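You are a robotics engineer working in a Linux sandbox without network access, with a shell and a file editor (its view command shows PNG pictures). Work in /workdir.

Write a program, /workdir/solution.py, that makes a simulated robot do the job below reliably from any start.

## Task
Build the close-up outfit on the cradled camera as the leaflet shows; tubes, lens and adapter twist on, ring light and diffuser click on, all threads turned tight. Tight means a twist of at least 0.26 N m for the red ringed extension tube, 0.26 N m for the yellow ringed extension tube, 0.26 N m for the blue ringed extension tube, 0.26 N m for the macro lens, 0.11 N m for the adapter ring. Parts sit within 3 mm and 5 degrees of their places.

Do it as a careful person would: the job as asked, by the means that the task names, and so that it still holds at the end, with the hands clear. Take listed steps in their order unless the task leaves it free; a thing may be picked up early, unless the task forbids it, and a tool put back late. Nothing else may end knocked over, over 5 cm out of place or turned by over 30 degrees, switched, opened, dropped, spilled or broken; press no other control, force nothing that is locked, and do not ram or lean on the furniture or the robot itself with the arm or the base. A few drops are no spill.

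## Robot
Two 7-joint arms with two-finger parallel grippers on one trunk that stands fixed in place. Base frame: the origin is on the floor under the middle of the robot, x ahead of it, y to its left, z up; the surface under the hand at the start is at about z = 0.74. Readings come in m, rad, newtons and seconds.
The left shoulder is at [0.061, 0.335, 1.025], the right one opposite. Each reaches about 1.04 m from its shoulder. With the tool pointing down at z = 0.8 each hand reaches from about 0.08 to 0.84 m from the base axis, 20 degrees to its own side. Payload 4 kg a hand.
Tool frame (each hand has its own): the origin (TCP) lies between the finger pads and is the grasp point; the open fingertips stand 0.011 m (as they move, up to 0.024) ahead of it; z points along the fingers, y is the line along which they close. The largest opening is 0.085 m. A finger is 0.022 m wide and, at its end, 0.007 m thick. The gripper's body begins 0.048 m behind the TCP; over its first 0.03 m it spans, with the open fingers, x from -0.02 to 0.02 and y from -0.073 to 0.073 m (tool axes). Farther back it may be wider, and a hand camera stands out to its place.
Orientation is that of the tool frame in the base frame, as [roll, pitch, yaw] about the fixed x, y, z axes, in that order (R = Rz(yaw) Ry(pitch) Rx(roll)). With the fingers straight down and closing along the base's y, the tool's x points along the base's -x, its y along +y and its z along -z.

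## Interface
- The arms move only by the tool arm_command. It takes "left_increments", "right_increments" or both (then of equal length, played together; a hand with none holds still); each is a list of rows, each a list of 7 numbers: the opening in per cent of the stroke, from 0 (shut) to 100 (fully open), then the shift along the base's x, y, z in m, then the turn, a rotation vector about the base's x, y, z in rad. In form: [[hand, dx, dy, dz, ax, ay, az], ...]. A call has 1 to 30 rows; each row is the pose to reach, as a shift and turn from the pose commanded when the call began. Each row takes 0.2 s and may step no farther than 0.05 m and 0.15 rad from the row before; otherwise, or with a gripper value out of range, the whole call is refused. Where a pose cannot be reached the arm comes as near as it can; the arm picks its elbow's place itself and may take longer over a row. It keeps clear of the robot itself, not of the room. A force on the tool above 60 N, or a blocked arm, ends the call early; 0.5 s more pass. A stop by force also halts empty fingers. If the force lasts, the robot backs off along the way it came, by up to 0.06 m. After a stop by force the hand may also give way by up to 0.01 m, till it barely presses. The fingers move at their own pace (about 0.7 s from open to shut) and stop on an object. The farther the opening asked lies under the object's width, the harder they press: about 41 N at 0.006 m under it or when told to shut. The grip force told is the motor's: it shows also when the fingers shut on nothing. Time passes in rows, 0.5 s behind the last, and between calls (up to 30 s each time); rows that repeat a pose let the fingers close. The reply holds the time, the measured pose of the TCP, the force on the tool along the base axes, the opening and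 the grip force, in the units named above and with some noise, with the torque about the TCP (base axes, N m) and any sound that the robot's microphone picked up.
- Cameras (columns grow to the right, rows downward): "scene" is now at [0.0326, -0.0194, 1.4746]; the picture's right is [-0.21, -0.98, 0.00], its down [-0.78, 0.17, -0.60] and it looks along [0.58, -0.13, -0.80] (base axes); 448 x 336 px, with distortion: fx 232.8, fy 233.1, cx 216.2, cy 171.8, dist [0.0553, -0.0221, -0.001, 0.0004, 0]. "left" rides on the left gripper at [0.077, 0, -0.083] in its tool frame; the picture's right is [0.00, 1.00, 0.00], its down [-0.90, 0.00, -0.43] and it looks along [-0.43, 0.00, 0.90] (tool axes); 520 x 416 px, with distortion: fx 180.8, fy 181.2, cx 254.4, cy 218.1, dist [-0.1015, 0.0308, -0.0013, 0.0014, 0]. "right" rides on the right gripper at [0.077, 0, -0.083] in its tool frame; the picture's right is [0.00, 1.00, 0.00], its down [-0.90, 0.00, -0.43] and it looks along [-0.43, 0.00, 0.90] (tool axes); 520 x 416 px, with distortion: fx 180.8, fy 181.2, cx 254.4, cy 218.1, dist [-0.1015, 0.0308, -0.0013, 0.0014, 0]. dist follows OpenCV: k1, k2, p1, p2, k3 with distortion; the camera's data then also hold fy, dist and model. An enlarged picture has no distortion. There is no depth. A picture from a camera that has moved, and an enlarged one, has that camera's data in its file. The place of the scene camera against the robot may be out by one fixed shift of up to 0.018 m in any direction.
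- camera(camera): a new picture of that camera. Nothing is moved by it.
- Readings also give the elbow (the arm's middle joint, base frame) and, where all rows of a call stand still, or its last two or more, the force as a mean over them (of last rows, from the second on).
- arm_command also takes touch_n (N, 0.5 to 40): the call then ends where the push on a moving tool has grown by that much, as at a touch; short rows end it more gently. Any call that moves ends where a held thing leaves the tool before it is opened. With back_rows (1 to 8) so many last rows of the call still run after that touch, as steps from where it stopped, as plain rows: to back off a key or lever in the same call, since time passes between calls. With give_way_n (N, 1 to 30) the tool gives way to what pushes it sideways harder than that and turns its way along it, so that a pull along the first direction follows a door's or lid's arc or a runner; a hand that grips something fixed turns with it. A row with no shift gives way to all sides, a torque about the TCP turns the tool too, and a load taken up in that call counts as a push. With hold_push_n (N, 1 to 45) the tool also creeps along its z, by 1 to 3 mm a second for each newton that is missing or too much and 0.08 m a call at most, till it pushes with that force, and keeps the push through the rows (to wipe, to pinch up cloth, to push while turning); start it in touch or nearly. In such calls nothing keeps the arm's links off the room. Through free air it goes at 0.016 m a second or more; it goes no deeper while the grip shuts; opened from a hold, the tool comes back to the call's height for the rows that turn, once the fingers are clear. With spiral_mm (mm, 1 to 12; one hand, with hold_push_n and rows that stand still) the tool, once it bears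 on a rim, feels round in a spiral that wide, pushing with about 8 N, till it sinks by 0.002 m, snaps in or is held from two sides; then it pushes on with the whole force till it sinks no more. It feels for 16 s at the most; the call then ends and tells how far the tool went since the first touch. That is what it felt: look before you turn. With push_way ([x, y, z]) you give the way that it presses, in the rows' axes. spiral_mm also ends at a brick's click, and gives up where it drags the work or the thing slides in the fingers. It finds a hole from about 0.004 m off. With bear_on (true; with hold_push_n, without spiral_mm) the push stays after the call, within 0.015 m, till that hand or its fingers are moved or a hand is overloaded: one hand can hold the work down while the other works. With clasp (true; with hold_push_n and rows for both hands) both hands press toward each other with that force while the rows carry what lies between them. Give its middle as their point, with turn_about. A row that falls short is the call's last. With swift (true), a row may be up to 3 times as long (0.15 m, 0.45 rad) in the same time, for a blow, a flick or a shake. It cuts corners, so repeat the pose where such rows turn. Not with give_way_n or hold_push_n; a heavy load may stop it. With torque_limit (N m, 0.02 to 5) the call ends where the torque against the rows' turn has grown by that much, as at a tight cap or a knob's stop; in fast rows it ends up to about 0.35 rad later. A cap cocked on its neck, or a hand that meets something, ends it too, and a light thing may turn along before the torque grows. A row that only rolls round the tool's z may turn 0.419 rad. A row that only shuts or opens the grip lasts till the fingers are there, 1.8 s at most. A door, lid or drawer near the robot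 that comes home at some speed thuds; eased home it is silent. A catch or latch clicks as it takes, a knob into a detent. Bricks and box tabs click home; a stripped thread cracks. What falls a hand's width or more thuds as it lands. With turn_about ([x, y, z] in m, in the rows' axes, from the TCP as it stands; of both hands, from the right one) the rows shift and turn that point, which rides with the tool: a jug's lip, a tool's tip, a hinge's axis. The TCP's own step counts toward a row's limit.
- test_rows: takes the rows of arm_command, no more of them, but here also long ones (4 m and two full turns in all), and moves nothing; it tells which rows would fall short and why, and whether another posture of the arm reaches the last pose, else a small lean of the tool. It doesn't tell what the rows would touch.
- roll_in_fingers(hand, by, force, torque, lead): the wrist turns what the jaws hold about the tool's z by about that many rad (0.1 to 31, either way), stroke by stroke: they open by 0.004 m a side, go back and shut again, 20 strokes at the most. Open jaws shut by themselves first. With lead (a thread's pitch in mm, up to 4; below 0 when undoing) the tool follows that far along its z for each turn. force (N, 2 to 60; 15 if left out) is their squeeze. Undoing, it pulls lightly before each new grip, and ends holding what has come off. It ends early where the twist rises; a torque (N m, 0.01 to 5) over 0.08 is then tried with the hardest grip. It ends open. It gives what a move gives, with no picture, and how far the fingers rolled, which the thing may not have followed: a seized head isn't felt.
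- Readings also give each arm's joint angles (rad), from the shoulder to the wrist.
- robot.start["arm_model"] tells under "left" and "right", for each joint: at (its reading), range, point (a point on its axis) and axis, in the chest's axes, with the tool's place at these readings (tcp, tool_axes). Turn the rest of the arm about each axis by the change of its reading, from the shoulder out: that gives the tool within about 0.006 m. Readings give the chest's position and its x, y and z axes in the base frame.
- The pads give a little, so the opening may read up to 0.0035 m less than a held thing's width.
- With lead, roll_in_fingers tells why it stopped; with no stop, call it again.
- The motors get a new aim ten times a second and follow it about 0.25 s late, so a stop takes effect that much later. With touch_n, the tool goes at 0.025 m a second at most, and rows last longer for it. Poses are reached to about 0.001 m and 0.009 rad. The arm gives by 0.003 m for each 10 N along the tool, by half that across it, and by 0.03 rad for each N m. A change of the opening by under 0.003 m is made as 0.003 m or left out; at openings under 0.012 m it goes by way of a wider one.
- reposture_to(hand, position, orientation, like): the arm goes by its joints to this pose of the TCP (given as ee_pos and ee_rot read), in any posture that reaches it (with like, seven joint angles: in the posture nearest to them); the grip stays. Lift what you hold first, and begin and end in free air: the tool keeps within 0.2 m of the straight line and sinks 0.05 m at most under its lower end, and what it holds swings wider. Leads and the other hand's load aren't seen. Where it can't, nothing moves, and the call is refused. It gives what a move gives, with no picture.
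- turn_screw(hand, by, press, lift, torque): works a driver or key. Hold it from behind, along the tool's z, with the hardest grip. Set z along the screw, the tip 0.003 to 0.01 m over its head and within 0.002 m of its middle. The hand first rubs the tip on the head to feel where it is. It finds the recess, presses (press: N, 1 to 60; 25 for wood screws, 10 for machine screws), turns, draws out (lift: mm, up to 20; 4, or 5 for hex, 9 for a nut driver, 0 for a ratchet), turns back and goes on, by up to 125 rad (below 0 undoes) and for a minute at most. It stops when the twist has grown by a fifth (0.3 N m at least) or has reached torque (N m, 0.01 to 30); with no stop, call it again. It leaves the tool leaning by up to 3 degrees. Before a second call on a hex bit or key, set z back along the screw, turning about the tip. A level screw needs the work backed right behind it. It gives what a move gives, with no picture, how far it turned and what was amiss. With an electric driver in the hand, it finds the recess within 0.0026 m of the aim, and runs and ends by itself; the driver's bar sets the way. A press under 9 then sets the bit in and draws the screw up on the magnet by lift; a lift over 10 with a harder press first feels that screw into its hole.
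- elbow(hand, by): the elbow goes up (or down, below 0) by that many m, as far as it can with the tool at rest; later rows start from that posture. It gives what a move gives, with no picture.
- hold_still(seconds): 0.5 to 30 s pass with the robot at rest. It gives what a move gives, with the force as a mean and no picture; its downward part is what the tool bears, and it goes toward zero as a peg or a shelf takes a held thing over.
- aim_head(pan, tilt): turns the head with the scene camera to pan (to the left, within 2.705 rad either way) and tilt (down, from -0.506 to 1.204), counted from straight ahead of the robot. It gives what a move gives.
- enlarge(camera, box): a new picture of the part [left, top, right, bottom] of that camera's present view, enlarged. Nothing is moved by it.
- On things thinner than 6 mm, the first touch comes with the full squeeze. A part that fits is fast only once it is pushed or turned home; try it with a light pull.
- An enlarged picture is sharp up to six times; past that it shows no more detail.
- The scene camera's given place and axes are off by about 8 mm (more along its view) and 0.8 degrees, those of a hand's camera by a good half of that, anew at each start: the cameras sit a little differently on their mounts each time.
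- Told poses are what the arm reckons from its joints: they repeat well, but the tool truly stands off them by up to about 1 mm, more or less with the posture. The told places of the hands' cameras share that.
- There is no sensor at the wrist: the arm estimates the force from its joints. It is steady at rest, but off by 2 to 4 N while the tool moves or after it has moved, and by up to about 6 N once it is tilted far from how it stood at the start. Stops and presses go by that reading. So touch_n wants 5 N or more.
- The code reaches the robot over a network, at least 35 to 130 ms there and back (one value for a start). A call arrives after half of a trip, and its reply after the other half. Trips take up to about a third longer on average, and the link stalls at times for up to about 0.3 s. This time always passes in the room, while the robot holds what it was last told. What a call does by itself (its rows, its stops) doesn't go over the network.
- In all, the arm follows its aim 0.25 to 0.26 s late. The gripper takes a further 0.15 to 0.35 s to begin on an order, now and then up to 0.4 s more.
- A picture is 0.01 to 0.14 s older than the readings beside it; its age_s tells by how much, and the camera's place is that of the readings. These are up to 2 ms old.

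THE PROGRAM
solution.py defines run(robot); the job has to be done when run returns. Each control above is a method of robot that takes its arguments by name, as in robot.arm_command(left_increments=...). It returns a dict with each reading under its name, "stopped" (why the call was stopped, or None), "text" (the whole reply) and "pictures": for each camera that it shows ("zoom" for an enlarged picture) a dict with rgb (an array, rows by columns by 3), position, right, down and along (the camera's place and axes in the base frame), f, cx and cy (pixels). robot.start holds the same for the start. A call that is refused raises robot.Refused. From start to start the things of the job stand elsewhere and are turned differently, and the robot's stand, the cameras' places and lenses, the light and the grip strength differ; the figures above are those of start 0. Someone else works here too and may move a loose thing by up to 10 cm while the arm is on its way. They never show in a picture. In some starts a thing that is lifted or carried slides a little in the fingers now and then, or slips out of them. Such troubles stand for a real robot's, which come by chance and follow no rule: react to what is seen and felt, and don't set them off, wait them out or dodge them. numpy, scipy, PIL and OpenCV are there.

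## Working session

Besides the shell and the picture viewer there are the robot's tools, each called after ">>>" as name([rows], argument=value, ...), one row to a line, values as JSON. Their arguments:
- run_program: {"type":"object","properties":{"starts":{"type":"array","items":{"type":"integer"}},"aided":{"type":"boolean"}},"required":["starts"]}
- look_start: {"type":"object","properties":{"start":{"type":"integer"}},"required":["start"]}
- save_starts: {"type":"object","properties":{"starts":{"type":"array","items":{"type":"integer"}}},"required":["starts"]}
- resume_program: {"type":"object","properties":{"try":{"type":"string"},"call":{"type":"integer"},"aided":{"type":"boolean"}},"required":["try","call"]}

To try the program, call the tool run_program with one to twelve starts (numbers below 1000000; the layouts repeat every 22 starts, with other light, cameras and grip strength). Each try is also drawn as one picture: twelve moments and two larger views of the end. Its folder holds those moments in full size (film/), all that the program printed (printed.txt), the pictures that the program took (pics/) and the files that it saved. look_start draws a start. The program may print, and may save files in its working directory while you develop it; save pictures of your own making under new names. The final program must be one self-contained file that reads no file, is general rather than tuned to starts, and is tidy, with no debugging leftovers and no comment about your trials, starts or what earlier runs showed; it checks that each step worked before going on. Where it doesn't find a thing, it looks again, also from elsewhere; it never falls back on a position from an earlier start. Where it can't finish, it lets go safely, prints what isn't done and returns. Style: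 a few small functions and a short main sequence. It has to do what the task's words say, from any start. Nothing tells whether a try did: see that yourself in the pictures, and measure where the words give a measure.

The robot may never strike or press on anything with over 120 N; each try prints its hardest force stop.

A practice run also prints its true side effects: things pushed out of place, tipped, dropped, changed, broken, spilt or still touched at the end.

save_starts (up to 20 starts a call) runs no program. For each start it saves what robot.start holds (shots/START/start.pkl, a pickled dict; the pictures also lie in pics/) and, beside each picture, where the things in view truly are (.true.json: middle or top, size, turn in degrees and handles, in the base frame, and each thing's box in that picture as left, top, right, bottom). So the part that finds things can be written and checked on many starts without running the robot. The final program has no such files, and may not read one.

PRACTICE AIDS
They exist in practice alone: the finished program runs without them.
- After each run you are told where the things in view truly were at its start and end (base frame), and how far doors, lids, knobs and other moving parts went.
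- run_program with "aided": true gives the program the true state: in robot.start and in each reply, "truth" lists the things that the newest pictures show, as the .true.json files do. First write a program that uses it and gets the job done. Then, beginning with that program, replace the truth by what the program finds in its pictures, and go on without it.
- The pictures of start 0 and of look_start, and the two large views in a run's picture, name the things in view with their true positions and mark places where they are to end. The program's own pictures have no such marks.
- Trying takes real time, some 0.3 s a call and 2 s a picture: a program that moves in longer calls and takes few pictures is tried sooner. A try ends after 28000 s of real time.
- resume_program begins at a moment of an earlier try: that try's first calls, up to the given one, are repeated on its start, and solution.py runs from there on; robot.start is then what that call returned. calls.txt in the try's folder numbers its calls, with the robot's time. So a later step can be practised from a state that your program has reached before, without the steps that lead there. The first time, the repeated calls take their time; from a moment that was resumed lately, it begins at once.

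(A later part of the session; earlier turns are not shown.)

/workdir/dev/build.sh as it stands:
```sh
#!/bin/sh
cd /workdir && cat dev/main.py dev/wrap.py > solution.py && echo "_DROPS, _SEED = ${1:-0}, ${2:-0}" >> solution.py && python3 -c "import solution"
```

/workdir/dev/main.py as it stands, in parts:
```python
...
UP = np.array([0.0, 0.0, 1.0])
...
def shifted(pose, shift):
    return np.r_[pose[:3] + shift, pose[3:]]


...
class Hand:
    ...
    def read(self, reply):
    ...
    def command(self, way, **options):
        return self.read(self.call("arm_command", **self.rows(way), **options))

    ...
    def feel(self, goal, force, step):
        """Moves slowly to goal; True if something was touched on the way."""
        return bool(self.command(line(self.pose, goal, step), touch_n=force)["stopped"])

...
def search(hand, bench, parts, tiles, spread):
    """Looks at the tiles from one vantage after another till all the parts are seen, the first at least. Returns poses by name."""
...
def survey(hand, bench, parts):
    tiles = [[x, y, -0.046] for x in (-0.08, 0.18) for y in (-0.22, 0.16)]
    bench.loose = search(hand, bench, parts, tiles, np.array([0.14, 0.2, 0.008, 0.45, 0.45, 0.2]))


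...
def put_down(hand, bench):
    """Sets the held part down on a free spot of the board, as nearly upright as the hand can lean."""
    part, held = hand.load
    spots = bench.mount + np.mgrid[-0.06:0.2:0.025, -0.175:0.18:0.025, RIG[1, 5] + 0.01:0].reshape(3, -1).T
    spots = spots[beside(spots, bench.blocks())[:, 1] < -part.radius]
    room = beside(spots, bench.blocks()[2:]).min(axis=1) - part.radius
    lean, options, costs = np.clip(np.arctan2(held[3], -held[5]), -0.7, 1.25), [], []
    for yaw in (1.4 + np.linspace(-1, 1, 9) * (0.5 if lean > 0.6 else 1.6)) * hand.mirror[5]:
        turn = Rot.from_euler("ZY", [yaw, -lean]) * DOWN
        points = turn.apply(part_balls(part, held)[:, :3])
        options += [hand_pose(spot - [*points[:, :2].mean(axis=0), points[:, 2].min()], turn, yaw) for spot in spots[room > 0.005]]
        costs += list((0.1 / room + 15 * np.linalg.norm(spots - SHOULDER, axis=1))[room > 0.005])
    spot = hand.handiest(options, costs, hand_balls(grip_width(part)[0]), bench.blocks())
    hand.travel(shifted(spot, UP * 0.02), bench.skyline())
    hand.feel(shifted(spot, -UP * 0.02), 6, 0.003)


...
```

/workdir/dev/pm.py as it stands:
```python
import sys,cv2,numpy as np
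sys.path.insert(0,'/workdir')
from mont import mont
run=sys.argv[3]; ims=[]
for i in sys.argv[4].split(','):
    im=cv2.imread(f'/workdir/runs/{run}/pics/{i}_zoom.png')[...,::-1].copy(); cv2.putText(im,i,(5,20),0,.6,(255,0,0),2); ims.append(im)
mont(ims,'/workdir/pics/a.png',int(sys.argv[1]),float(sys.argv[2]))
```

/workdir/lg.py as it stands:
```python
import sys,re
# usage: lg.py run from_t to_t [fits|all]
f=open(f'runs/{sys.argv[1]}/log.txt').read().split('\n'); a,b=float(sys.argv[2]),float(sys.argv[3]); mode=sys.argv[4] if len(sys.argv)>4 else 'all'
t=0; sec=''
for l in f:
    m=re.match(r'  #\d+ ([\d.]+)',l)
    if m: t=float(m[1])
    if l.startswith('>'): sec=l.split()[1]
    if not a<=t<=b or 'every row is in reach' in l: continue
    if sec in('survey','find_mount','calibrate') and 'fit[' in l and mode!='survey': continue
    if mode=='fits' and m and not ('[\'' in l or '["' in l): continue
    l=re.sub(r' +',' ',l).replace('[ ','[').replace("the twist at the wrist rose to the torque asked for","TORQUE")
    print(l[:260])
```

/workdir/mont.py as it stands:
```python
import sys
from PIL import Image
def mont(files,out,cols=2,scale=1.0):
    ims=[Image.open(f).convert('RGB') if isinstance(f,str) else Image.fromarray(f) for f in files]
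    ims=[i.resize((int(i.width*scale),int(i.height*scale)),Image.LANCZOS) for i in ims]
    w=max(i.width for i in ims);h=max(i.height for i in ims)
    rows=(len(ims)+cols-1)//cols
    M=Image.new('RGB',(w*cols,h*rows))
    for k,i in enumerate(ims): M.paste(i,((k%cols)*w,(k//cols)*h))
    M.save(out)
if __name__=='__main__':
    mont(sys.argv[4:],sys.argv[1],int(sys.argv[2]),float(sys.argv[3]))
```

View /workdir/runs/033_start26/film.png

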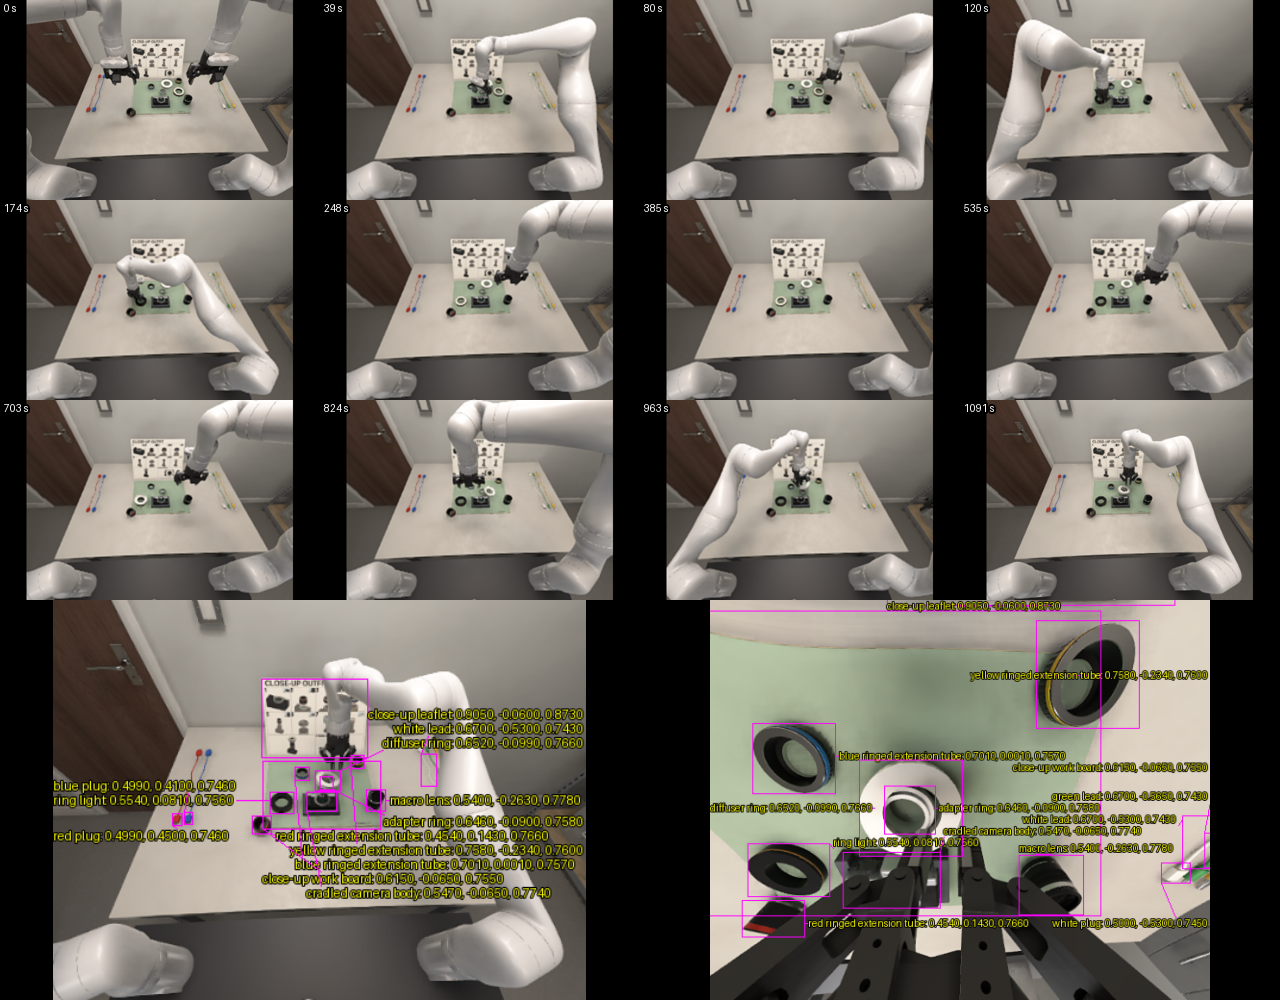

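```bash
cd /workdir; python3 lg.py 033_start26 860 1100 all | cut -c1-230 | grep -v "arm_.* -0.2[45]"; python3 lg.py 033_start26 820 915 survey | grep "adapter" | cut -c1-200 | sort -t= -k4 -r | head
```

```text
SURVEY diffuser true [0.0972 -0.0729 -0.023 ] 164 err [1. -1. -3.] 165
> take t=905.6 diffuser
 #406 922.0 R arm_13 [0.6392 -0.1128 0.8655 0.2545 -0.0373 -0.0747] F=[0.3, -0.6, -1.0] w=0.0851 q=[0.2 0.8 -0.1 1.2 -0.2 1. -0.2] ['stops so far: 1, the hardest at 60 N']
 fit[174] diffuser [0.6369 -0.1402 0.759 ] ax=[0.05 0.26 -0.96] 164deg d=[-1.1 0.7 2. ] q=0.69 m=1.00 err=[-0.6 -0.4 -0.8] tilt=164
 fit[174] diffuser [0.6379 -0.1421 0.7692] ax=[0.07 -0.2 0.98] 12deg d=[0.6 3.1 -4.2] q=0.39 m=1.00 err=[0.4 1.6 -7.1] tilt=164
 #409 924.8 R arm_4 [0.6352 -0.1303 0.864 0.2708 -0.0521 0.0094] F=[-0.3, -1.6, -0.4] w=0.0403 q=[0.2 0.8 -0.1 1.3 -0.2 0.9 -0.1] ['stops so far: 1, the hardest at 60 N']
 #410 926.0 R arm_3 [0.6345 -0.1176 0.8142 0.2688 -0.0502 0.009 ] F=[0.9, -0.9, -0.7] w=0.0403 q=[0.2 0.9 -0.1 1.3 -0.2 0.8 -0.1] ['stops so far: 1, the hardest at 60 N']
 fit[175] diffuser [0.6366 -0.14 0.7588] ax=[0.05 0.27 -0.96] 164deg d=[-0.3 0.2 -0.2] q=0.53 m=0.88 err=[-0.8 -0.2 -1. ] tilt=164
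 #412 927.7 R arm_4 {'touch_n': 10} [0.6356 -0.1124 0.796 0.2688 -0.0522 0.0093] F=[0.6, -1.6, 0.6] w=0.0403 q=[0.2 0.9 -0.1 1.3 -0.2 0.8 -0.1] ['stops so far: 1, the hardest at 60 N']
 #413 929.0 R arm_1 [0.6356 -0.1126 0.7959 0.2687 -0.0507 0.007 ] F=[0.6, -1.5, 0.5] w=0.0217 q=[0.2 0.9 -0.1 1.3 -0.2 0.8 -0.1] ['stops so far: 1, the hardest at 60 N']
 #414 931.0 R arm_7 {'touch_n': 20} [0.6353 -0.1207 0.8248 0.2688 -0.0522 0.0093] F=[0.4, 0.1, -0.3] w=0.0217 q=[0.2 0.9 -0.1 1.3 -0.2 0.9 -0.1] ['stops so far: 1, the hardest at 60 N']
> hand_over t=931.0
 fit[176] diffuser [0.6359 -0.1478 0.7876] ax=[0.06 0.27 -0.96] 164deg d=[-0.8 0.5 -0.3] q=0.42 m=0.81 err=[-0.6 -0.1 -1.2] tilt=164
 #416 935.9 R arm_20 [0.3798 -0.0301 0.9498 1.5715 -0.0082 1.5639] F=[-0.4, -7.6, -8.6] w=0.0217 q=[-0.8 1.7 -1.4 2.2 -0.1 0.2 2. ] ['stops so far: 1, the hardest at 60 N']
 #417 938.9 L repo0 [0.4203 0.2494 1.0503 0.0004 -0.0001 -0.302 ] F=[-0.6, 0.3, -1.0] w=0.0851 q=[-0. 0.2 -0.3 1.7 0.1 1.3 0. ] ['stops so far: 1, the hardest at 60 N']
 #418 942.7 L arm_16 [0.4161 0.0334 0.9851 -1.5636 0.011 -0.0001] F=[-1.2, -0.6, -0.6] w=0.0399 q=[-0.4 1. -0.5 2.1 -1.4 1.2 1.4] ['stops so far: 1, the hardest at 60 N']
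 #419 944.1 L arm_4 {'touch_n': 10} [0.4158 0.0164 0.9852 -1.5626 0.011 -0.0001] F=[-2.2, 0.6, -1.6] w=0.0399 q=[-0.4 1. -0.5 2.1 -1.5 1.1 1.4] ['stops so far: 1, the hardest at 60 N']
 #420 945.5 L arm_1 [0.4159 0.0165 0.985 -1.5616 0.0078 -0.005 ] F=[-1.5, 0.5, -1.6] w=0.0224 q=[-0.4 1. -0.5 2.1 -1.5 1.1 1.4] ['stops so far: 1, the hardest at 60 N']
PRINT righted
> empty_hands t=945.5
 #421 946.9 R arm_1 [0.3804 -0.0298 0.9502 1.5706 -0.005 1.5676] F=[-1.2, -7.0, -7.9] w=0.0395 q=[-0.8 1.7 -1.4 2.2 -0.1 0.2 2. ] ['stops so far: 1, the hardest at 60 N']
 #422 948.1 R arm_3 [0.3788 -0.1558 0.9505 1.571 -0.0116 1.5634] F=[-0.4, -7.0, -7.8] w=0.0395 q=[-1.2 1.6 -1.3 2.2 -0.1 0.6 2. ] ['stops so far: 1, the hardest at 60 N']
 #423 948.9 L arm_1 [0.4159 0.0162 0.9851 -1.5626 0.011 -0.0001] F=[-0.3, 0.3, -1.1] w=0.022 q=[-0.4 1. -0.5 2.1 -1.5 1.1 1.4] ['stops so far: 1, the hardest at 60 N']
 #425 958.0 R repo0 [0.2496 -0.5805 1.0503 -0.0024 -0.0007 -0.601 ] F=[1.9, -0.1, 0.8] w=0.0851 q=[-0.7 0. 0.2 1.8 -0. 1.3 0.3] ['stops so far: 1, the hardest at 60 N']
> put_down t=958.0
 #427 963.5 L arm_24 [0.6263 -0.0592 0.8648 -0.0629 0.0024 -2.49 ] F=[0.0, 0.5, 0.1] w=0.022 q=[0.6 1.1 -0. 0.7 -0. 1.4 1.9] ['stops so far: 1, the hardest at 60 N']
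 #428 964.9 L arm_4 [0.6366 -0.0626 0.8129 -0.0006 0.0078 -2.597 ] F=[0.3, -0.6, -0.4] w=0.022 q=[0.6 1.2 -0. 0.6 0. 1.4 2. ] ['stops so far: 1, the hardest at 60 N']
 #429 967.1 L arm_14 {'touch_n': 6} [0.6357 -0.0631 0.7974 0.0005 0.0003 -2.606 ] F=[-0.9, -0.7, 0.9] w=0.022 q=[0.6 1.2 -0. 0.6 0. 1.3 2. ] ['stops so far: 1, the hardest at 60 N', "stopped in row 8 (left hand): the force on the 
 #430 968.3 L arm_1 [0.6358 -0.0631 0.7973 0.0005 0.0003 -2.606 ] F=[-0.8, -0.9, 0.6] w=0.0399 q=[0.6 1.2 -0. 0.6 0. 1.3 2. ] ['stops so far: 1, the hardest at 60 N']
 #431 969.3 L arm_2 [0.6362 -0.0628 0.8475 0.0005 0.0003 -2.606 ] F=[-0.1, 0.7, -1.1] w=0.0399 q=[0.6 1.2 -0. 0.5 0. 1.4 2. ] ['stops so far: 1, the hardest at 60 N']
 #432 974.9 L arm_21 [0.4199 0.2498 1.0497 -0.0029 0.003 -0.297 ] F=[-0.9, -0.5, -1.2] w=0.0851 q=[0.6 0.2 0.5 1.7 -0.1 1.3 0.2] ['stops so far: 1, the hardest at 60 N']
 #433 978.8 L repo0 [0.2495 0.5799 1.0501 -0.0018 -0.0037 0.598 ] F=[-0.8, -0.6, -0.4] w=0.0851 q=[-0.4 0. 0.6 1.8 -0. 1.3 0.3] ['stops so far: 1, the hardest at 60 N']
 #434 981.3 R repo0 [0.4197 -0.2492 1.0502 -0.0002 0.002 0.302 ] F=[0.8, -0.4, 1.3] w=0.0851 q=[-0.1 0.2 -0.3 1.7 0.1 1.3 0. ] ['stops so far: 1, the hardest at 60 N']
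> survey t=981.3
SURVEY diffuser true [0.1142 -0.0249 -0.025 ] 13 err [2. -1. -1.] 160
> take t=1064.1 diffuser
 #472 1080.9 R arm_13 [0.6529 -0.139 0.8595 -0.0823 -0.3408 0.1009] F=[0.2, -0.2, 0.3] w=0.0851 q=[0.5 0.7 0.1 1.5 0.2 0.7 -0.4] ['stops so far: 1, the hardest at 60 N']
 fit[207] diffuser [0.6528 -0.0922 0.7603] ax=[-0.1 0.37 -0.93] 158deg d=[-5.8 3.1 3.3] q=0.29 m=0.88 err=[-0.3 -1.3 2.2] tilt=13
 fit[207] diffuser [0.6553 -0.095 0.7721] ax=[0.09 0.05 0.99] 6deg d=[2.3 -1.1 -0.9] q=0.33 m=0.94 err=[0.6 -1.5 -2.4] tilt=13
 #475 1084.5 R arm_7 [0.6571 -0.127 0.8619 -0.0593 0.0861 -0.0014] F=[1.0, 0.4, 1.0] w=0.0399 q=[0.3 1. 0. 0.8 0. 1.4 -0.3] ['stops so far: 1, the hardest at 60 N']
 #476 1085.7 R arm_3 [0.6568 -0.1297 0.8108 -0.0485 0.091 0.0002] F=[1.2, 0.8, 1.4] w=0.0399 q=[0.3 1.1 0. 0.9 -0. 1.3 -0.3] ['stops so far: 1, the hardest at 60 N']
 fit[208] diffuser [0.6557 -0.0949 0.7738] ax=[0.19 -0.05 0.98] 11deg d=[0.4 0.1 1.8] q=0.27 m=0.88 err=[0.1 -0.6 -0.5] tilt=13
 #478 1087.3 R arm_4 {'touch_n': 10} [0.6572 -0.1305 0.7919 -0.0575 0.091 0.0006] F=[-0.6, 0.4, 2.0] w=0.0399 q=[0.3 1.1 0. 0.9 0. 1.3 -0.3] ['stops so far: 1, the hardest at 60 N']
 #479 1088.8 R arm_1 [0.6575 -0.1302 0.7931 -0.0555 0.089 0.0005] F=[0.4, 0.6, 3.8] w=0.0 q=[0.3 1.1 0. 0.9 0. 1.3 -0.3] ['stops so far: 1, the hardest at 60 N']
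TROUBLE take the diffuser is not in the fingers t=1088.8 #479
PRINT the diffuser is not in the fingers
> empty_hands t=1088.8
 #480 1090.0 R arm_1 [0.6579 -0.1314 0.793 -0.0574 0.0871 -0.0005] F=[0.6, -1.5, 4.3] w=0.0182 q=[0.3 1.1 0. 0.9 0. 1.3 -0.3] ['stops so far: 1, the hardest at 60 N']
 #481 1091.0 R arm_2 [0.6609 -0.1284 0.8422 -0.0555 0.089 0.0005] F=[0.2, 1.1, 0.4] w=0.0179 q=[0.3 1. 0. 0.8 0. 1.4 -0.3] ['stops so far: 1, the hardest at 60 N']

 fit[146] adapter ring [0.6454 -0.0893 0.7671] ax=[-0.04 -0.02 1. ] 3deg d=[-74.4 119.8 2.1] q=0.48 m=1.00 err=[0.8 -0.2 -0.9] tilt=0
 fit[154] adapter ring [0.64 -0.1423 0.773 ] ax=[0.08 0.1 0.99] 7deg d=[40.2 166.8 8. ] q=0.43 m=1.00 err=[-5.8 -54.3 5.1] tilt=0
 fit[145] adapter ring [0.5516 0.0764 0.7723] ax=[0.14 0.18 0.97] 13deg d=[91.8 -94.5 7.3] q=0.38 m=1.00 err=[-94.8 163.6 4.5] tilt=0
 fit[152] adapter ring [0.6407 -0.1448 0.7675] ax=[-0.07 -0.29 0.95] 17deg d=[-79.1 -115.7 2.5] q=0.37 m=0.89 err=[-3.6 -52.9 -0. ] tilt=0
 fit[144] adapter ring [0.5449 -0.075 0.7602] ax=[-0.31 0.46 0.83] 34deg d=[85.1 134.1 -4.8] q=0.37 m=0.75 err=[-97. 9.4 -6.1] tilt=0
 fit[164] adapter ring [0.458 0.1431 0.7669] ax=[-0.22 -0.24 0.94] 19deg d=[98.2 112.3 1.9] q=0.36 m=0.38 err=[-184.8 234.6 -0.5] tilt=0
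 fit[162] adapter ring [0.5568 -0.0725 0.7602] ax=[-0.14 0.15 0.98] 12deg d=[17. -163.4 -4.8] q=0.34 m=0.50 err=[-86.8 15. -7.6] tilt=0
 fit[166] adapter ring [0.644 -0.0872 0.7623] ax=[0.02 -0.04 1. ] 2deg d=[24.2 -118. -2.7] q=0.33 m=0.93 err=[-1.2 2.2 -5.7] tilt=0
 fit[155] adapter ring [0.7028 0.0014 0.7697] ax=[0. -0.06 1. ] 3deg d=[103. -69.5 4.8] q=0.33 m=0.92 err=[57.8 90.9 1.8] tilt=0
 fit[147] adapter ring [0.6995 0.0034 0.7668] ax=[-0.39 0.22 0.89] 27deg d=[-20.3 -167.5 1.8] q=0.32 m=0.89 err=[58.4 90.2 -0.1] tilt=0
```

```bash
cd /workdir; python3 - <<'E'
s=open('dev/main.py').read()
def rep(a,b):
    global s
    assert s.count(a)==1,(a,s.count(a))
    s=s.replace(a,b)
rep('''    bench.loose = search(hand, bench, parts, tiles, np.array([0.14, 0.2, 0.008, 0.45, 0.45, 0.2]))''',
    '''    bench.loose.update(search(hand, bench, parts, tiles, np.array([0.14, 0.2, 0.008, 0.45, 0.45, 0.2])))''')
rep('''    hand.feel(shifted(spot, -UP * 0.02), 6, 0.003)''','''    hand.feel(shifted(spot, -UP * 0.02), 10, 0.003)''')
open('dev/main.py','w').write(s)
E
cp dev/main.py dev/old/main_v4b.py; cp dev/main.py solution.py; python3 -c "import solution"
```

```text
(no output)
```

>>> run_program(starts=[231,232,233,234,235,236,237,238,239,240,241])

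```text
start 231: the program ran to its end; ended at 518 s after 231 calls; force stops 0; side effects: none; picture: runs/034_start231/film.png
truly, at the start (base frame, m): red ringed extension tube middle [0.61, 0.177, 0.76], turned -77.0 degrees; yellow ringed extension tube middle [0.625, 0.09, 0.76], turned -3.0 degrees; blue ringed extension tube middle [0.678, 0.01, 0.757], turned 85.0 degrees; macro lens middle [0.437, -0.212, 0.775], turned 59.0 degrees; adapter ring middle [0.645, -0.09, 0.758], turned -90.0 degrees; ring light middle [0.665, -0.26, 0.756], turned 122.0 degrees; diffuser ring middle [0.727, -0.13, 0.756], turned -90.0 degrees; blue plug middle [0.499, 0.41, 0.746], turned -90.0 degrees; red plug middle [0.499, 0.45, 0.746], turned -90.0 degrees; cradled camera body middle [0.547, -0.065, 0.774], turned -90.0 degrees; blue lead middle [0.67, 0.41, 0.743]; red lead middle [0.67, 0.45, 0.743]; close-up work board middle [0.615, -0.065, 0.755], turned -90.0 degrees; white plug middle [0.5, -0.53, 0.745], turned -90.0 degrees
truly, at the end (base frame, m): red ringed extension tube middle [0.54, -0.068, 0.807], turned -139.0 degrees; yellow ringed extension tube middle [0.54, -0.068, 0.835], turned -66.0 degrees; blue ringed extension tube middle [0.54, -0.068, 0.852], turned 22.0 degrees; macro lens middle [0.54, -0.068, 0.886], turned -6.0 degrees; adapter ring middle [0.54, -0.068, 0.922], turned -90.0 degrees; ring light middle [0.54, -0.068, 0.933], turned 120.0 degrees; diffuser ring middle [0.54, -0.068, 0.944], turned -90.0 degrees; cradled camera body middle [0.547, -0.065, 0.774], turned -91.0 degrees; close-up work board middle [0.615, -0.065, 0.755], turned -90.0 degrees; red plug middle [0.499, 0.45, 0.746], turned -90.0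 degrees; white plug middle [0.5, -0.53, 0.745], turned -90.0 degrees; blue plug middle [0.499, 0.41, 0.746], turned -90.0 degrees; green plug middle [0.497, -0.564, 0.746], turned -90.0 degrees

start 232: the program ran to its end; ended at 482 s after 216 calls; force stops 0; side effects: none; picture: runs/034_start232/film.png
truly, at the start (base frame, m): red ringed extension tube middle [0.501, 0.086, 0.768], turned -127.0 degrees; yellow ringed extension tube middle [0.64, 0.073, 0.76], turned 159.0 degrees; blue ringed extension tube middle [0.729, -0.067, 0.757], turned -48.0 degrees; macro lens middle [0.556, -0.305, 0.778], turned 121.0 degrees; adapter ring middle [0.645, -0.14, 0.758], turned -90.0 degrees; ring light middle [0.692, -0.298, 0.756], turned 30.0 degrees; diffuser ring middle [0.727, -0.18, 0.756], turned -90.0 degrees; cradled camera body middle [0.547, -0.115, 0.774], turned -90.0 degrees; close-up work board middle [0.615, -0.115, 0.755], turned -90.0 degrees; blue plug middle [0.499, 0.36, 0.746], turned -90.0 degrees; white plug middle [0.5, -0.58, 0.745], turned -90.0 degrees; red plug middle [0.499, 0.4, 0.746], turned -90.0 degrees
truly, at the end (base frame, m): red ringed extension tube middle [0.54, -0.118, 0.807], turned 171.0 degrees; yellow ringed extension tube middle [0.54, -0.118, 0.835], turned 96.0 degrees; blue ringed extension tube middle [0.54, -0.118, 0.852], turned -110.0 degrees; macro lens middle [0.54, -0.118, 0.886], turned 59.0 degrees; adapter ring middle [0.54, -0.118, 0.922], turned -90.0 degrees; ring light middle [0.54, -0.118, 0.933], turned 28.0 degrees; diffuser ring middle [0.54, -0.118, 0.944], turned -88.0 degrees; cradled camera body middle [0.547, -0.115, 0.774], turned -91.0 degrees; close-up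 work board middle [0.615, -0.115, 0.755], turned -90.0 degrees; red plug middle [0.499, 0.4, 0.746], turned -90.0 degrees; blue plug middle [0.499, 0.36, 0.746], turned -90.0 degrees

start 233: the program ran to its end; ended at 570 s after 257 calls; force stops 0; side effects: none; picture: runs/034_start233/film.png
truly, at the start (base frame, m): red ringed extension tube middle [0.629, 0.127, 0.768], turned -109.0 degrees; yellow ringed extension tube middle [0.721, 0.207, 0.758], turned 81.0 degrees; blue ringed extension tube middle [0.737, 0.109, 0.757], turned -160.0 degrees; macro lens middle [0.508, -0.155, 0.778], turned -62.0 degrees; adapter ring middle [0.696, 0.022, 0.758], turned -76.0 degrees; ring light middle [0.686, -0.232, 0.755], turned 95.0 degrees; diffuser ring middle [0.755, -0.084, 0.756], turned 10.0 degrees; cradled camera body middle [0.597, -0.015, 0.774], turned -90.0 degrees; close-up work board middle [0.665, -0.015, 0.755], turned -90.0 degrees; blue plug middle [0.549, 0.46, 0.746], turned -90.0 degrees; red plug middle [0.549, 0.5, 0.746], turned -90.0 degrees; white plug middle [0.55, -0.48, 0.745], turned -90.0 degrees; blue lead middle [0.72, 0.46, 0.743]; green plug middle [0.547, -0.514, 0.746], turned -90.0 degrees
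truly, at the end (base frame, m): red ringed extension tube middle [0.59, -0.019, 0.807], turned -172.0 degrees; yellow ringed extension tube middle [0.59, -0.019, 0.835], turned 20.0 degrees; blue ringed extension tube middle [0.59, -0.019, 0.852], turned 139.0 degrees; macro lens middle [0.59, -0.019, 0.886], turned -124.0 degrees; adapter ring middle [0.59, -0.019, 0.922], turned -74.0 degrees; ring light middle [0.59, -0.019, 0.933], turned 96.0 degrees; diffuser ring middle [0.59, -0.019, 0.944], turned 9.0 degrees; white plug middle [0.55, -0.48, 0.745], turned -90.0 degrees; cradled camera body middle [0.597, -0.015, 0.774], turned -91.0 degrees; green plug middle [0.547, -0.514, 0.746], turned -90.0 degrees; red plug middle [0.549, 0.5, 0.746], turned -90.0 degrees; blue plug middle [0.549, 0.46, 0.746], turned -90.0 degrees; yellow plug middle [0.539, -0.551, 0.747], turned -90.0 degrees
the ring light does not come up
the ring light is not seen where it should be; trying again

start 234: the program ran to its end; ended at 503 s after 225 calls; force stops 0; side effects: none; picture: runs/034_start234/film.png
truly, at the start (base frame, m): red ringed extension tube middle [0.52, 0.156, 0.768], turned -56.0 degrees; yellow ringed extension tube middle [0.66, 0.19, 0.76], turned 90.0 degrees; blue ringed extension tube middle [0.696, 0.07, 0.757], turned -22.0 degrees; macro lens middle [0.492, -0.202, 0.778], turned 19.0 degrees; adapter ring middle [0.645, -0.04, 0.758], turned -90.0 degrees; ring light middle [0.723, -0.226, 0.756], turned -151.0 degrees; diffuser ring middle [0.727, -0.08, 0.756], turned -90.0 degrees; blue plug middle [0.499, 0.46, 0.746], turned -90.0 degrees; red plug middle [0.499, 0.5, 0.746], turned -90.0 degrees; cradled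 camera body middle [0.547, -0.015, 0.774], turned -90.0 degrees; blue lead middle [0.67, 0.46, 0.743]; close-up work board middle [0.615, -0.015, 0.755], turned -90.0 degrees; red lead middle [0.67, 0.5, 0.743]
truly, at the end (base frame, m): red ringed extension tube middle [0.54, -0.019, 0.807], turned -118.0 degrees; yellow ringed extension tube middle [0.54, -0.019, 0.835], turned 28.0 degrees; blue ringed extension tube middle [0.54, -0.019, 0.852], turned -84.0 degrees; macro lens middle [0.54, -0.019, 0.886], turned -43.0 degrees; adapter ring middle [0.54, -0.019, 0.922], turned -100.0 degrees; ring light middle [0.54, -0.019, 0.933], turned -149.0 degrees; diffuser ring middle [0.54, -0.019, 0.944], turned -89.0 degrees; cradled camera body middle [0.547, -0.015, 0.774], turned -91.0 degrees; white plug middle [0.5, -0.48, 0.745], turned -90.0 degrees; red plug middle [0.499, 0.5, 0.746], turned -90.0 degrees; blue plug middle [0.499, 0.46, 0.746], turned -90.0 degrees; green plug middle [0.497, -0.514, 0.746], turned -90.0 degrees; close-up work board middle [0.615, -0.015, 0.755], turned -90.0 degrees; yellow plug middle [0.489, -0.551, 0.747], turned -90.0 degrees

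start 235: the program ran to its end; ended at 565 s after 251 calls; force stops 0; side effects: none; picture: runs/034_start235/film.png
truly, at the start (base frame, m): red ringed extension tube middle [0.504, 0.081, 0.768], turned -114.0 degrees; yellow ringed extension tube middle [0.735, 0.062, 0.76], turned -5.0 degrees; blue ringed extension tube middle [0.743, 0.154, 0.755], turned 120.0 degrees; macro lens middle [0.476, -0.262, 0.778], turned 23.0 degrees; adapter ring middle [0.736, -0.02, 0.758], turned 94.0 degrees; ring light middle [0.664, -0.27, 0.756], turned -148.0 degrees; diffuser ring middle [0.727, -0.13, 0.756], turned -90.0 degrees; cradled camera body middle [0.547, -0.065, 0.774], turned -90.0 degrees; close-up work board middle [0.615, -0.065, 0.755], turned -90.0 degrees; blue plug middle [0.5, 0.41, 0.746], turned -90.0 degrees; white plug middle [0.5, -0.53, 0.745], turned -90.0 degrees; red plug middle [0.5, 0.45, 0.746], turned -90.0 degrees; blue lead middle [0.67, 0.41, 0.743]; green plug middle [0.497, -0.564, 0.746], turned -90.0 degrees; red lead middle [0.67, 0.45, 0.743]; white lead middle [0.67, -0.53, 0.743]
truly, at the end (base frame, m): red ringed extension tube middle [0.54, -0.069, 0.807], turned -172.0 degrees; yellow ringed extension tube middle [0.54, -0.069, 0.835], turned -69.0 degrees; blue ringed extension tube middle [0.54, -0.069, 0.852], turned 54.0 degrees; macro lens middle [0.54, -0.069, 0.886], turned -39.0 degrees; adapter ring middle [0.54, -0.069, 0.922], turned 96.0 degrees; ring light middle [0.54, -0.069, 0.933], turned -149.0 degrees; diffuser ring middle [0.54, -0.069, 0.944], turned -91.0 degrees; cradled camera body middle [0.547, -0.065, 0.774], turned -91.0 degrees; close-up work board middle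 [0.615, -0.065, 0.755], turned -90.0 degrees; red plug middle [0.5, 0.45, 0.746], turned -90.0 degrees; white plug middle [0.5, -0.53, 0.745], turned -90.0 degrees; blue plug middle [0.5, 0.41, 0.746], turned -90.0 degrees; green plug middle [0.497, -0.564, 0.746], turned -90.0 degrees

start 236: the program ran to its end; ended at 615 s after 268 calls; force stops 0; side effects: none; picture: runs/034_start236/film.png
truly, at the start (base frame, m): red ringed extension tube middle [0.528, 0.172, 0.768], turned -171.0 degrees; yellow ringed extension tube middle [0.747, 0.043, 0.76], turned 82.0 degrees; blue ringed extension tube middle [0.623, 0.153, 0.757], turned 67.0 degrees; macro lens middle [0.516, -0.131, 0.778], turned -1.0 degrees; adapter ring middle [0.645, -0.04, 0.758], turned -90.0 degrees; ring light middle [0.64, -0.167, 0.756], turned -90.0 degrees; diffuser ring middle [0.727, -0.08, 0.756], turned -90.0 degrees; cradled camera body middle [0.547, -0.015, 0.774], turned -90.0 degrees; close-up work board middle [0.615, -0.015, 0.755], turned -90.0 degrees; blue plug middle [0.499, 0.46, 0.746], turned -90.0 degrees
truly, at the end (base frame, m): red ringed extension tube middle [0.54, -0.018, 0.807], turned 130.0 degrees; yellow ringed extension tube middle [0.54, -0.018, 0.835], turned 20.0 degrees; blue ringed extension tube middle [0.54, -0.018, 0.852], turned 7.0 degrees; macro lens middle [0.54, -0.018, 0.886], turned -63.0 degrees; adapter ring middle [0.54, -0.018, 0.922], turned -96.0 degrees; ring light middle [0.54, -0.018, 0.933], turned -90.0 degrees; diffuser ring middle [0.54, -0.018, 0.944], turned -89.0 degrees; cradled camera body middle [0.547, -0.015, 0.774], turned -91.0 degrees; white plug middle [0.5, -0.48, 0.745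], turned -90.0 degrees; red plug middle [0.499, 0.5, 0.746], turned -90.0 degrees; green plug middle [0.497, -0.514, 0.746], turned -90.0 degrees; blue plug middle [0.499, 0.46, 0.746], turned -90.0 degrees; close-up work board middle [0.615, -0.015, 0.755], turned -90.0 degrees; yellow plug middle [0.489, -0.551, 0.747], turned -90.0 degrees
the red tube is not seen where it should be
the red tube is not seen where it should be; trying again
stopped in row 5 (right hand): the held thing left the tool; the commanded pose is now the measured one
the adapter ring is not seen where it should be; trying again

start 237: the program ran to its end; ended at 537 s after 242 calls; force stops 0; side effects: none; picture: runs/034_start237/film.png
truly, at the start (base frame, m): red ringed extension tube middle [0.571, 0.114, 0.768], turned -173.0 degrees; yellow ringed extension tube middle [0.759, 0.02, 0.76], turned -7.0 degrees; blue ringed extension tube middle [0.714, 0.127, 0.757], turned 146.0 degrees; macro lens middle [0.489, -0.243, 0.774], turned -32.0 degrees; adapter ring middle [0.645, -0.04, 0.758], turned -90.0 degrees; ring light middle [0.672, -0.192, 0.756], turned -12.0 degrees; diffuser ring middle [0.727, -0.08, 0.756], turned -90.0 degrees; cradled camera body middle [0.547, -0.015, 0.774], turned -90.0 degrees; close-up work board middle [0.615, -0.015, 0.755], turned -90.0 degrees; white plug middle [0.5, -0.48, 0.745], turned -90.0 degrees; blue plug middle [0.5, 0.46, 0.746], turned -90.0 degrees; green plug middle [0.497, -0.514, 0.746], turned -90.0 degrees; red plug middle [0.5, 0.5, 0.746], turned -90.0 degrees; white lead middle [0.67, -0.48, 0.743]; blue lead middle [0.67, 0.46, 0.743]; yellow plug middle [0.489, -0.551, 0.747], turned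 -90.0 degrees
truly, at the end (base frame, m): red ringed extension tube middle [0.54, -0.019, 0.807], turned 126.0 degrees; yellow ringed extension tube middle [0.54, -0.019, 0.835], turned -65.0 degrees; blue ringed extension tube middle [0.54, -0.019, 0.852], turned 80.0 degrees; macro lens middle [0.54, -0.019, 0.886], turned -95.0 degrees; adapter ring middle [0.54, -0.019, 0.922], turned -91.0 degrees; ring light middle [0.54, -0.019, 0.933], turned -11.0 degrees; diffuser ring middle [0.54, -0.019, 0.944], turned -90.0 degrees; cradled camera body middle [0.547, -0.015, 0.774], turned -91.0 degrees; white plug middle [0.5, -0.48, 0.745], turned -90.0 degrees; red plug middle [0.5, 0.5, 0.746], turned -90.0 degrees; blue plug middle [0.5, 0.46, 0.746], turned -90.0 degrees; green plug middle [0.497, -0.514, 0.746], turned -90.0 degrees; close-up work board middle [0.615, -0.015, 0.755], turned -90.0 degrees; yellow plug middle [0.489, -0.551, 0.747], turned -90.0 degrees
the yellow tube is not seen where it should be
the yellow tube is not seen where it should be; trying again

start 238: the program ran to its end; ended at 546 s after 235 calls; force stops 0; side effects: none; picture: runs/034_start238/film.png
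truly, at the start (base frame, m): red ringed extension tube middle [0.469, 0.113, 0.768], turned 1.0 degrees; yellow ringed extension tube middle [0.626, 0.126, 0.76], turned -179.0 degrees; blue ringed extension tube middle [0.736, -0.001, 0.757], turned -93.0 degrees; macro lens middle [0.479, -0.308, 0.77], turned 34.0 degrees; adapter ring middle [0.651, -0.023, 0.758], turned -56.0 degrees; ring light middle [0.646, -0.281, 0.755], turned 140.0 degrees; diffuser ring middle [0.727, -0.13, 0.756], turned -90.0 degrees; cradled camera body middle [0.547, -0.065, 0.774], turned -90.0 degrees; close-up work board middle [0.615, -0.065, 0.755], turned -90.0 degrees; blue plug middle [0.5, 0.41, 0.746], turned -90.0 degrees
truly, at the end (base frame, m): red ringed extension tube middle [0.541, -0.069, 0.807], turned -61.0 degrees; yellow ringed extension tube middle [0.541, -0.069, 0.835], turned 118.0 degrees; blue ringed extension tube middle [0.541, -0.069, 0.852], turned -155.0 degrees; macro lens middle [0.541, -0.069, 0.886], turned -27.0 degrees; adapter ring middle [0.541, -0.069, 0.922], turned -55.0 degrees; ring light middle [0.541, -0.069, 0.933], turned 142.0 degrees; diffuser ring middle [0.541, -0.069, 0.944], turned -90.0 degrees; cradled camera body middle [0.548, -0.065, 0.774], turned -90.0 degrees; close-up work board middle [0.615, -0.065, 0.755], turned -90.0 degrees; red plug middle [0.5, 0.45, 0.746], turned -90.0 degrees; white plug middle [0.5, -0.53, 0.745], turned -90.0 degrees; blue plug middle [0.5, 0.41, 0.746], turned -90.0 degrees; green plug middle [0.497, -0.564, 0.746], turned -90.0 degrees

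start 239: the program ran to its end; ended at 535 s after 245 calls; force stops 0; side effects: none; picture: runs/034_start239/film.png
truly, at the start (base frame, m): red ringed extension tube middle [0.478, 0.154, 0.767], turned -170.0 degrees; yellow ringed extension tube middle [0.739, 0.013, 0.76], turned -49.0 degrees; blue ringed extension tube middle [0.759, 0.12, 0.757], turned -84.0 degrees; macro lens middle [0.499, -0.223, 0.778], turned 5.0 degrees; adapter ring middle [0.645, -0.09, 0.758], turned -90.0 degrees; ring light middle [0.648, -0.248, 0.756], turned 73.0 degrees; diffuser ring middle [0.727, -0.13, 0.756], turned -90.0 degrees; cradled camera body middle [0.547, -0.065, 0.774], turned -90.0 degrees; close-up work board middle [0.615, -0.065, 0.755], turned -90.0 degrees; blue plug middle [0.5, 0.41, 0.746], turned -90.0 degrees; red plug middle [0.5, 0.45, 0.746], turned -90.0 degrees; white plug middle [0.5, -0.53, 0.745], turned -90.0 degrees; close-up leaflet middle [0.9, -0.065, 0.873], turned -90.0 degrees
truly, at the end (base frame, m): red ringed extension tube middle [0.54, -0.069, 0.807], turned 127.0 degrees; yellow ringed extension tube middle [0.54, -0.069, 0.835], turned -111.0 degrees; blue ringed extension tube middle [0.54, -0.069, 0.852], turned -146.0 degrees; macro lens middle [0.54, -0.069, 0.886], turned -59.0 degrees; adapter ring middle [0.54, -0.069, 0.922], turned -88.0 degrees; ring light middle [0.54, -0.069, 0.933], turned 70.0 degrees; diffuser ring middle [0.54, -0.069, 0.944], turned -89.0 degrees; cradled camera body middle [0.547, -0.065, 0.774], turned -91.0 degrees; close-up work board middle [0.615, -0.065, 0.755], turned -90.0 degrees; red plug middle [0.5, 0.45, 0.746], turned -90.0 degrees; white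 plug middle [0.5, -0.53, 0.745], turned -90.0 degrees; blue plug middle [0.5, 0.41, 0.746], turned -90.0 degrees; green plug middle [0.497, -0.564, 0.746], turned -90.0 degrees

start 240: the program ran to its end; ended at 546 s after 241 calls; force stops 0; side effects: none; picture: runs/034_start240/film.png
truly, at the start (base frame, m): red ringed extension tube middle [0.551, 0.211, 0.765], turned -5.0 degrees; yellow ringed extension tube middle [0.65, 0.161, 0.76], turned -33.0 degrees; blue ringed extension tube middle [0.757, 0.114, 0.757], turned -168.0 degrees; macro lens middle [0.456, -0.137, 0.778], turned 86.0 degrees; adapter ring middle [0.708, 0.029, 0.758], turned -26.0 degrees; ring light middle [0.657, -0.224, 0.756], turned 1.0 degrees; diffuser ring middle [0.727, -0.08, 0.756], turned -90.0 degrees; cradled camera body middle [0.547, -0.015, 0.774], turned -90.0 degrees; blue plug middle [0.5, 0.46, 0.746], turned -90.0 degrees; red plug middle [0.5, 0.5, 0.746], turned -90.0 degrees; close-up work board middle [0.615, -0.015, 0.755], turned -90.0 degrees; blue lead middle [0.67, 0.46, 0.743]
truly, at the end (base frame, m): red ringed extension tube middle [0.54, -0.019, 0.807], turned -65.0 degrees; yellow ringed extension tube middle [0.54, -0.019, 0.835], turned -101.0 degrees; blue ringed extension tube middle [0.54, -0.019, 0.852], turned 132.0 degrees; macro lens middle [0.54, -0.019, 0.886], turned 24.0 degrees; adapter ring middle [0.54, -0.019, 0.922], turned -27.0 degrees; ring light middle [0.54, -0.019, 0.933], turned 0.0 degrees; diffuser ring middle [0.54, -0.019, 0.944], turned -88.0 degrees; cradled camera body middle [0.547, -0.015, 0.774], turned -91.0 degrees; white plug middle [0.5, -0.48, 0.745], turned -90.0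 degrees; red plug middle [0.5, 0.5, 0.746], turned -90.0 degrees; blue plug middle [0.5, 0.46, 0.746], turned -90.0 degrees; green plug middle [0.497, -0.514, 0.746], turned -90.0 degrees; close-up work board middle [0.615, -0.015, 0.755], turned -90.0 degrees; yellow plug middle [0.489, -0.551, 0.747], turned -90.0 degrees

start 241: the program ran to its end; ended at 577 s after 254 calls; force stops 0; side effects: none; picture: runs/034_start241/film.png
truly, at the start (base frame, m): red ringed extension tube middle [0.541, 0.078, 0.768], turned 0.0 degrees; yellow ringed extension tube middle [0.638, 0.061, 0.76], turned 94.0 degrees; blue ringed extension tube middle [0.731, -0.297, 0.757], turned -66.0 degrees; macro lens middle [0.463, 0.039, 0.778], turned -178.0 degrees; adapter ring middle [0.645, -0.14, 0.758], turned -90.0 degrees; ring light middle [0.628, -0.315, 0.756], turned 166.0 degrees; diffuser ring middle [0.727, -0.18, 0.756], turned -90.0 degrees; cradled camera body middle [0.547, -0.115, 0.774], turned -90.0 degrees; blue plug middle [0.499, 0.36, 0.746], turned -90.0 degrees; close-up work board middle [0.615, -0.115, 0.755], turned -90.0 degrees; blue lead middle [0.67, 0.36, 0.743]; red plug middle [0.499, 0.4, 0.746], turned -90.0 degrees; white plug middle [0.5, -0.58, 0.745], turned -90.0 degrees; red lead middle [0.67, 0.4, 0.743]; green plug middle [0.497, -0.614, 0.746], turned -90.0 degrees
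truly, at the end (base frame, m): red ringed extension tube middle [0.54, -0.119, 0.807], turned -62.0 degrees; yellow ringed extension tube middle [0.54, -0.119, 0.835], turned 30.0 degrees; blue ringed extension tube middle [0.54, -0.119, 0.852], turned -127.0 degrees; macro lens middle [0.54, -0.119, 0.886], turned 119.0 degrees; adapter ring middle [0.54, -0.119, 0.922], turned -90.0 degrees; ring light middle [0.54, -0.119, 0.933], turned 165.0 degrees; diffuser ring middle [0.54, -0.119, 0.944], turned -90.0 degrees; cradled camera body middle [0.547, -0.115, 0.774], turned -90.0 degrees; close-up work board middle [0.615, -0.115, 0.755], turned -90.0 degrees; red plug middle [0.499, 0.4, 0.746], turned -90.0 degrees; blue plug middle [0.499, 0.36, 0.746], turned -90.0 degrees
the diffuser is not seen where it should be
the diffuser is not seen where it should be; trying again
the diffuser does not sit right; trying again
```

```bash
cd /workdir; ls runs/034_start241/pics | grep png | tail -16 | tr '\n' ' '; tail -62 runs/034_start241/calls.txt | tr '\n' ';' | sed 's/arm_command/a/g'; python3 dev/pm.py 4 0.7 034_start241 $(ls runs/034_start241/pics | grep png | tail -12 | sed 's/_zoom.png//' | tr '\n' ',' | sed 's/,$//')
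```

```text
231_zoom.png 235_zoom.png 237_zoom.png 238_zoom.png 240_zoom.png 241_zoom.png 242_zoom.png 245_zoom.png 249_zoom.png 255_zoom.png 263_zoom.png 266_zoom.png 270_zoom.png 276_zoom.png 282_zoom.png 291_zoom.png 193 484.1 s test_rows;194 486.5 s a;195 487.8 s a;196 487.9 s enlarge;197 489.4 s a;198 490.4 s a;199 493.7 s a;200 493.8 s enlarge;201 496.3 s a;202 496.5 s enlarge;203 497.6 s enlarge;204 498.8 s enlarge;205 499.8 s enlarge;206 500.9 s enlarge;207 502.2 s test_rows;208 505.2 s a;209 505.4 s enlarge;210 506.2 s test_rows;211 508.7 s a;212 509.9 s a;213 510.2 s enlarge;214 511.8 s a;215 513.3 s a;216 515.1 s a;217 515.3 s test_rows;218 518.1 s a;219 518.3 s enlarge;220 519.5 s a;221 521.6 s a;222 536.9 s a;223 538.1 s a;224 539.2 s a;225 542.5 s a;226 542.6 s enlarge;227 543.1 s test_rows;228 544.8 s a;229 544.9 s enlarge;230 545.6 s test_rows;231 547.9 s a;232 549.3 s a;233 549.4 s enlarge;234 551.0 s a;235 552.5 s a;236 554.4 s a;237 554.5 s test_rows;238 556.0 s a;239 556.1 s enlarge;240 557.4 s a;241 560.0 s a;242 561.2 s a;243 562.3 s a;244 564.3 s a;245 564.5 s enlarge;246 565.7 s a;247 567.5 s a;248 568.6 s a;249 570.2 s a;250 571.1 s a;251 572.6 s a;252 574.7 s a;253 574.8 s enlarge;254 577.3 s a;
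```

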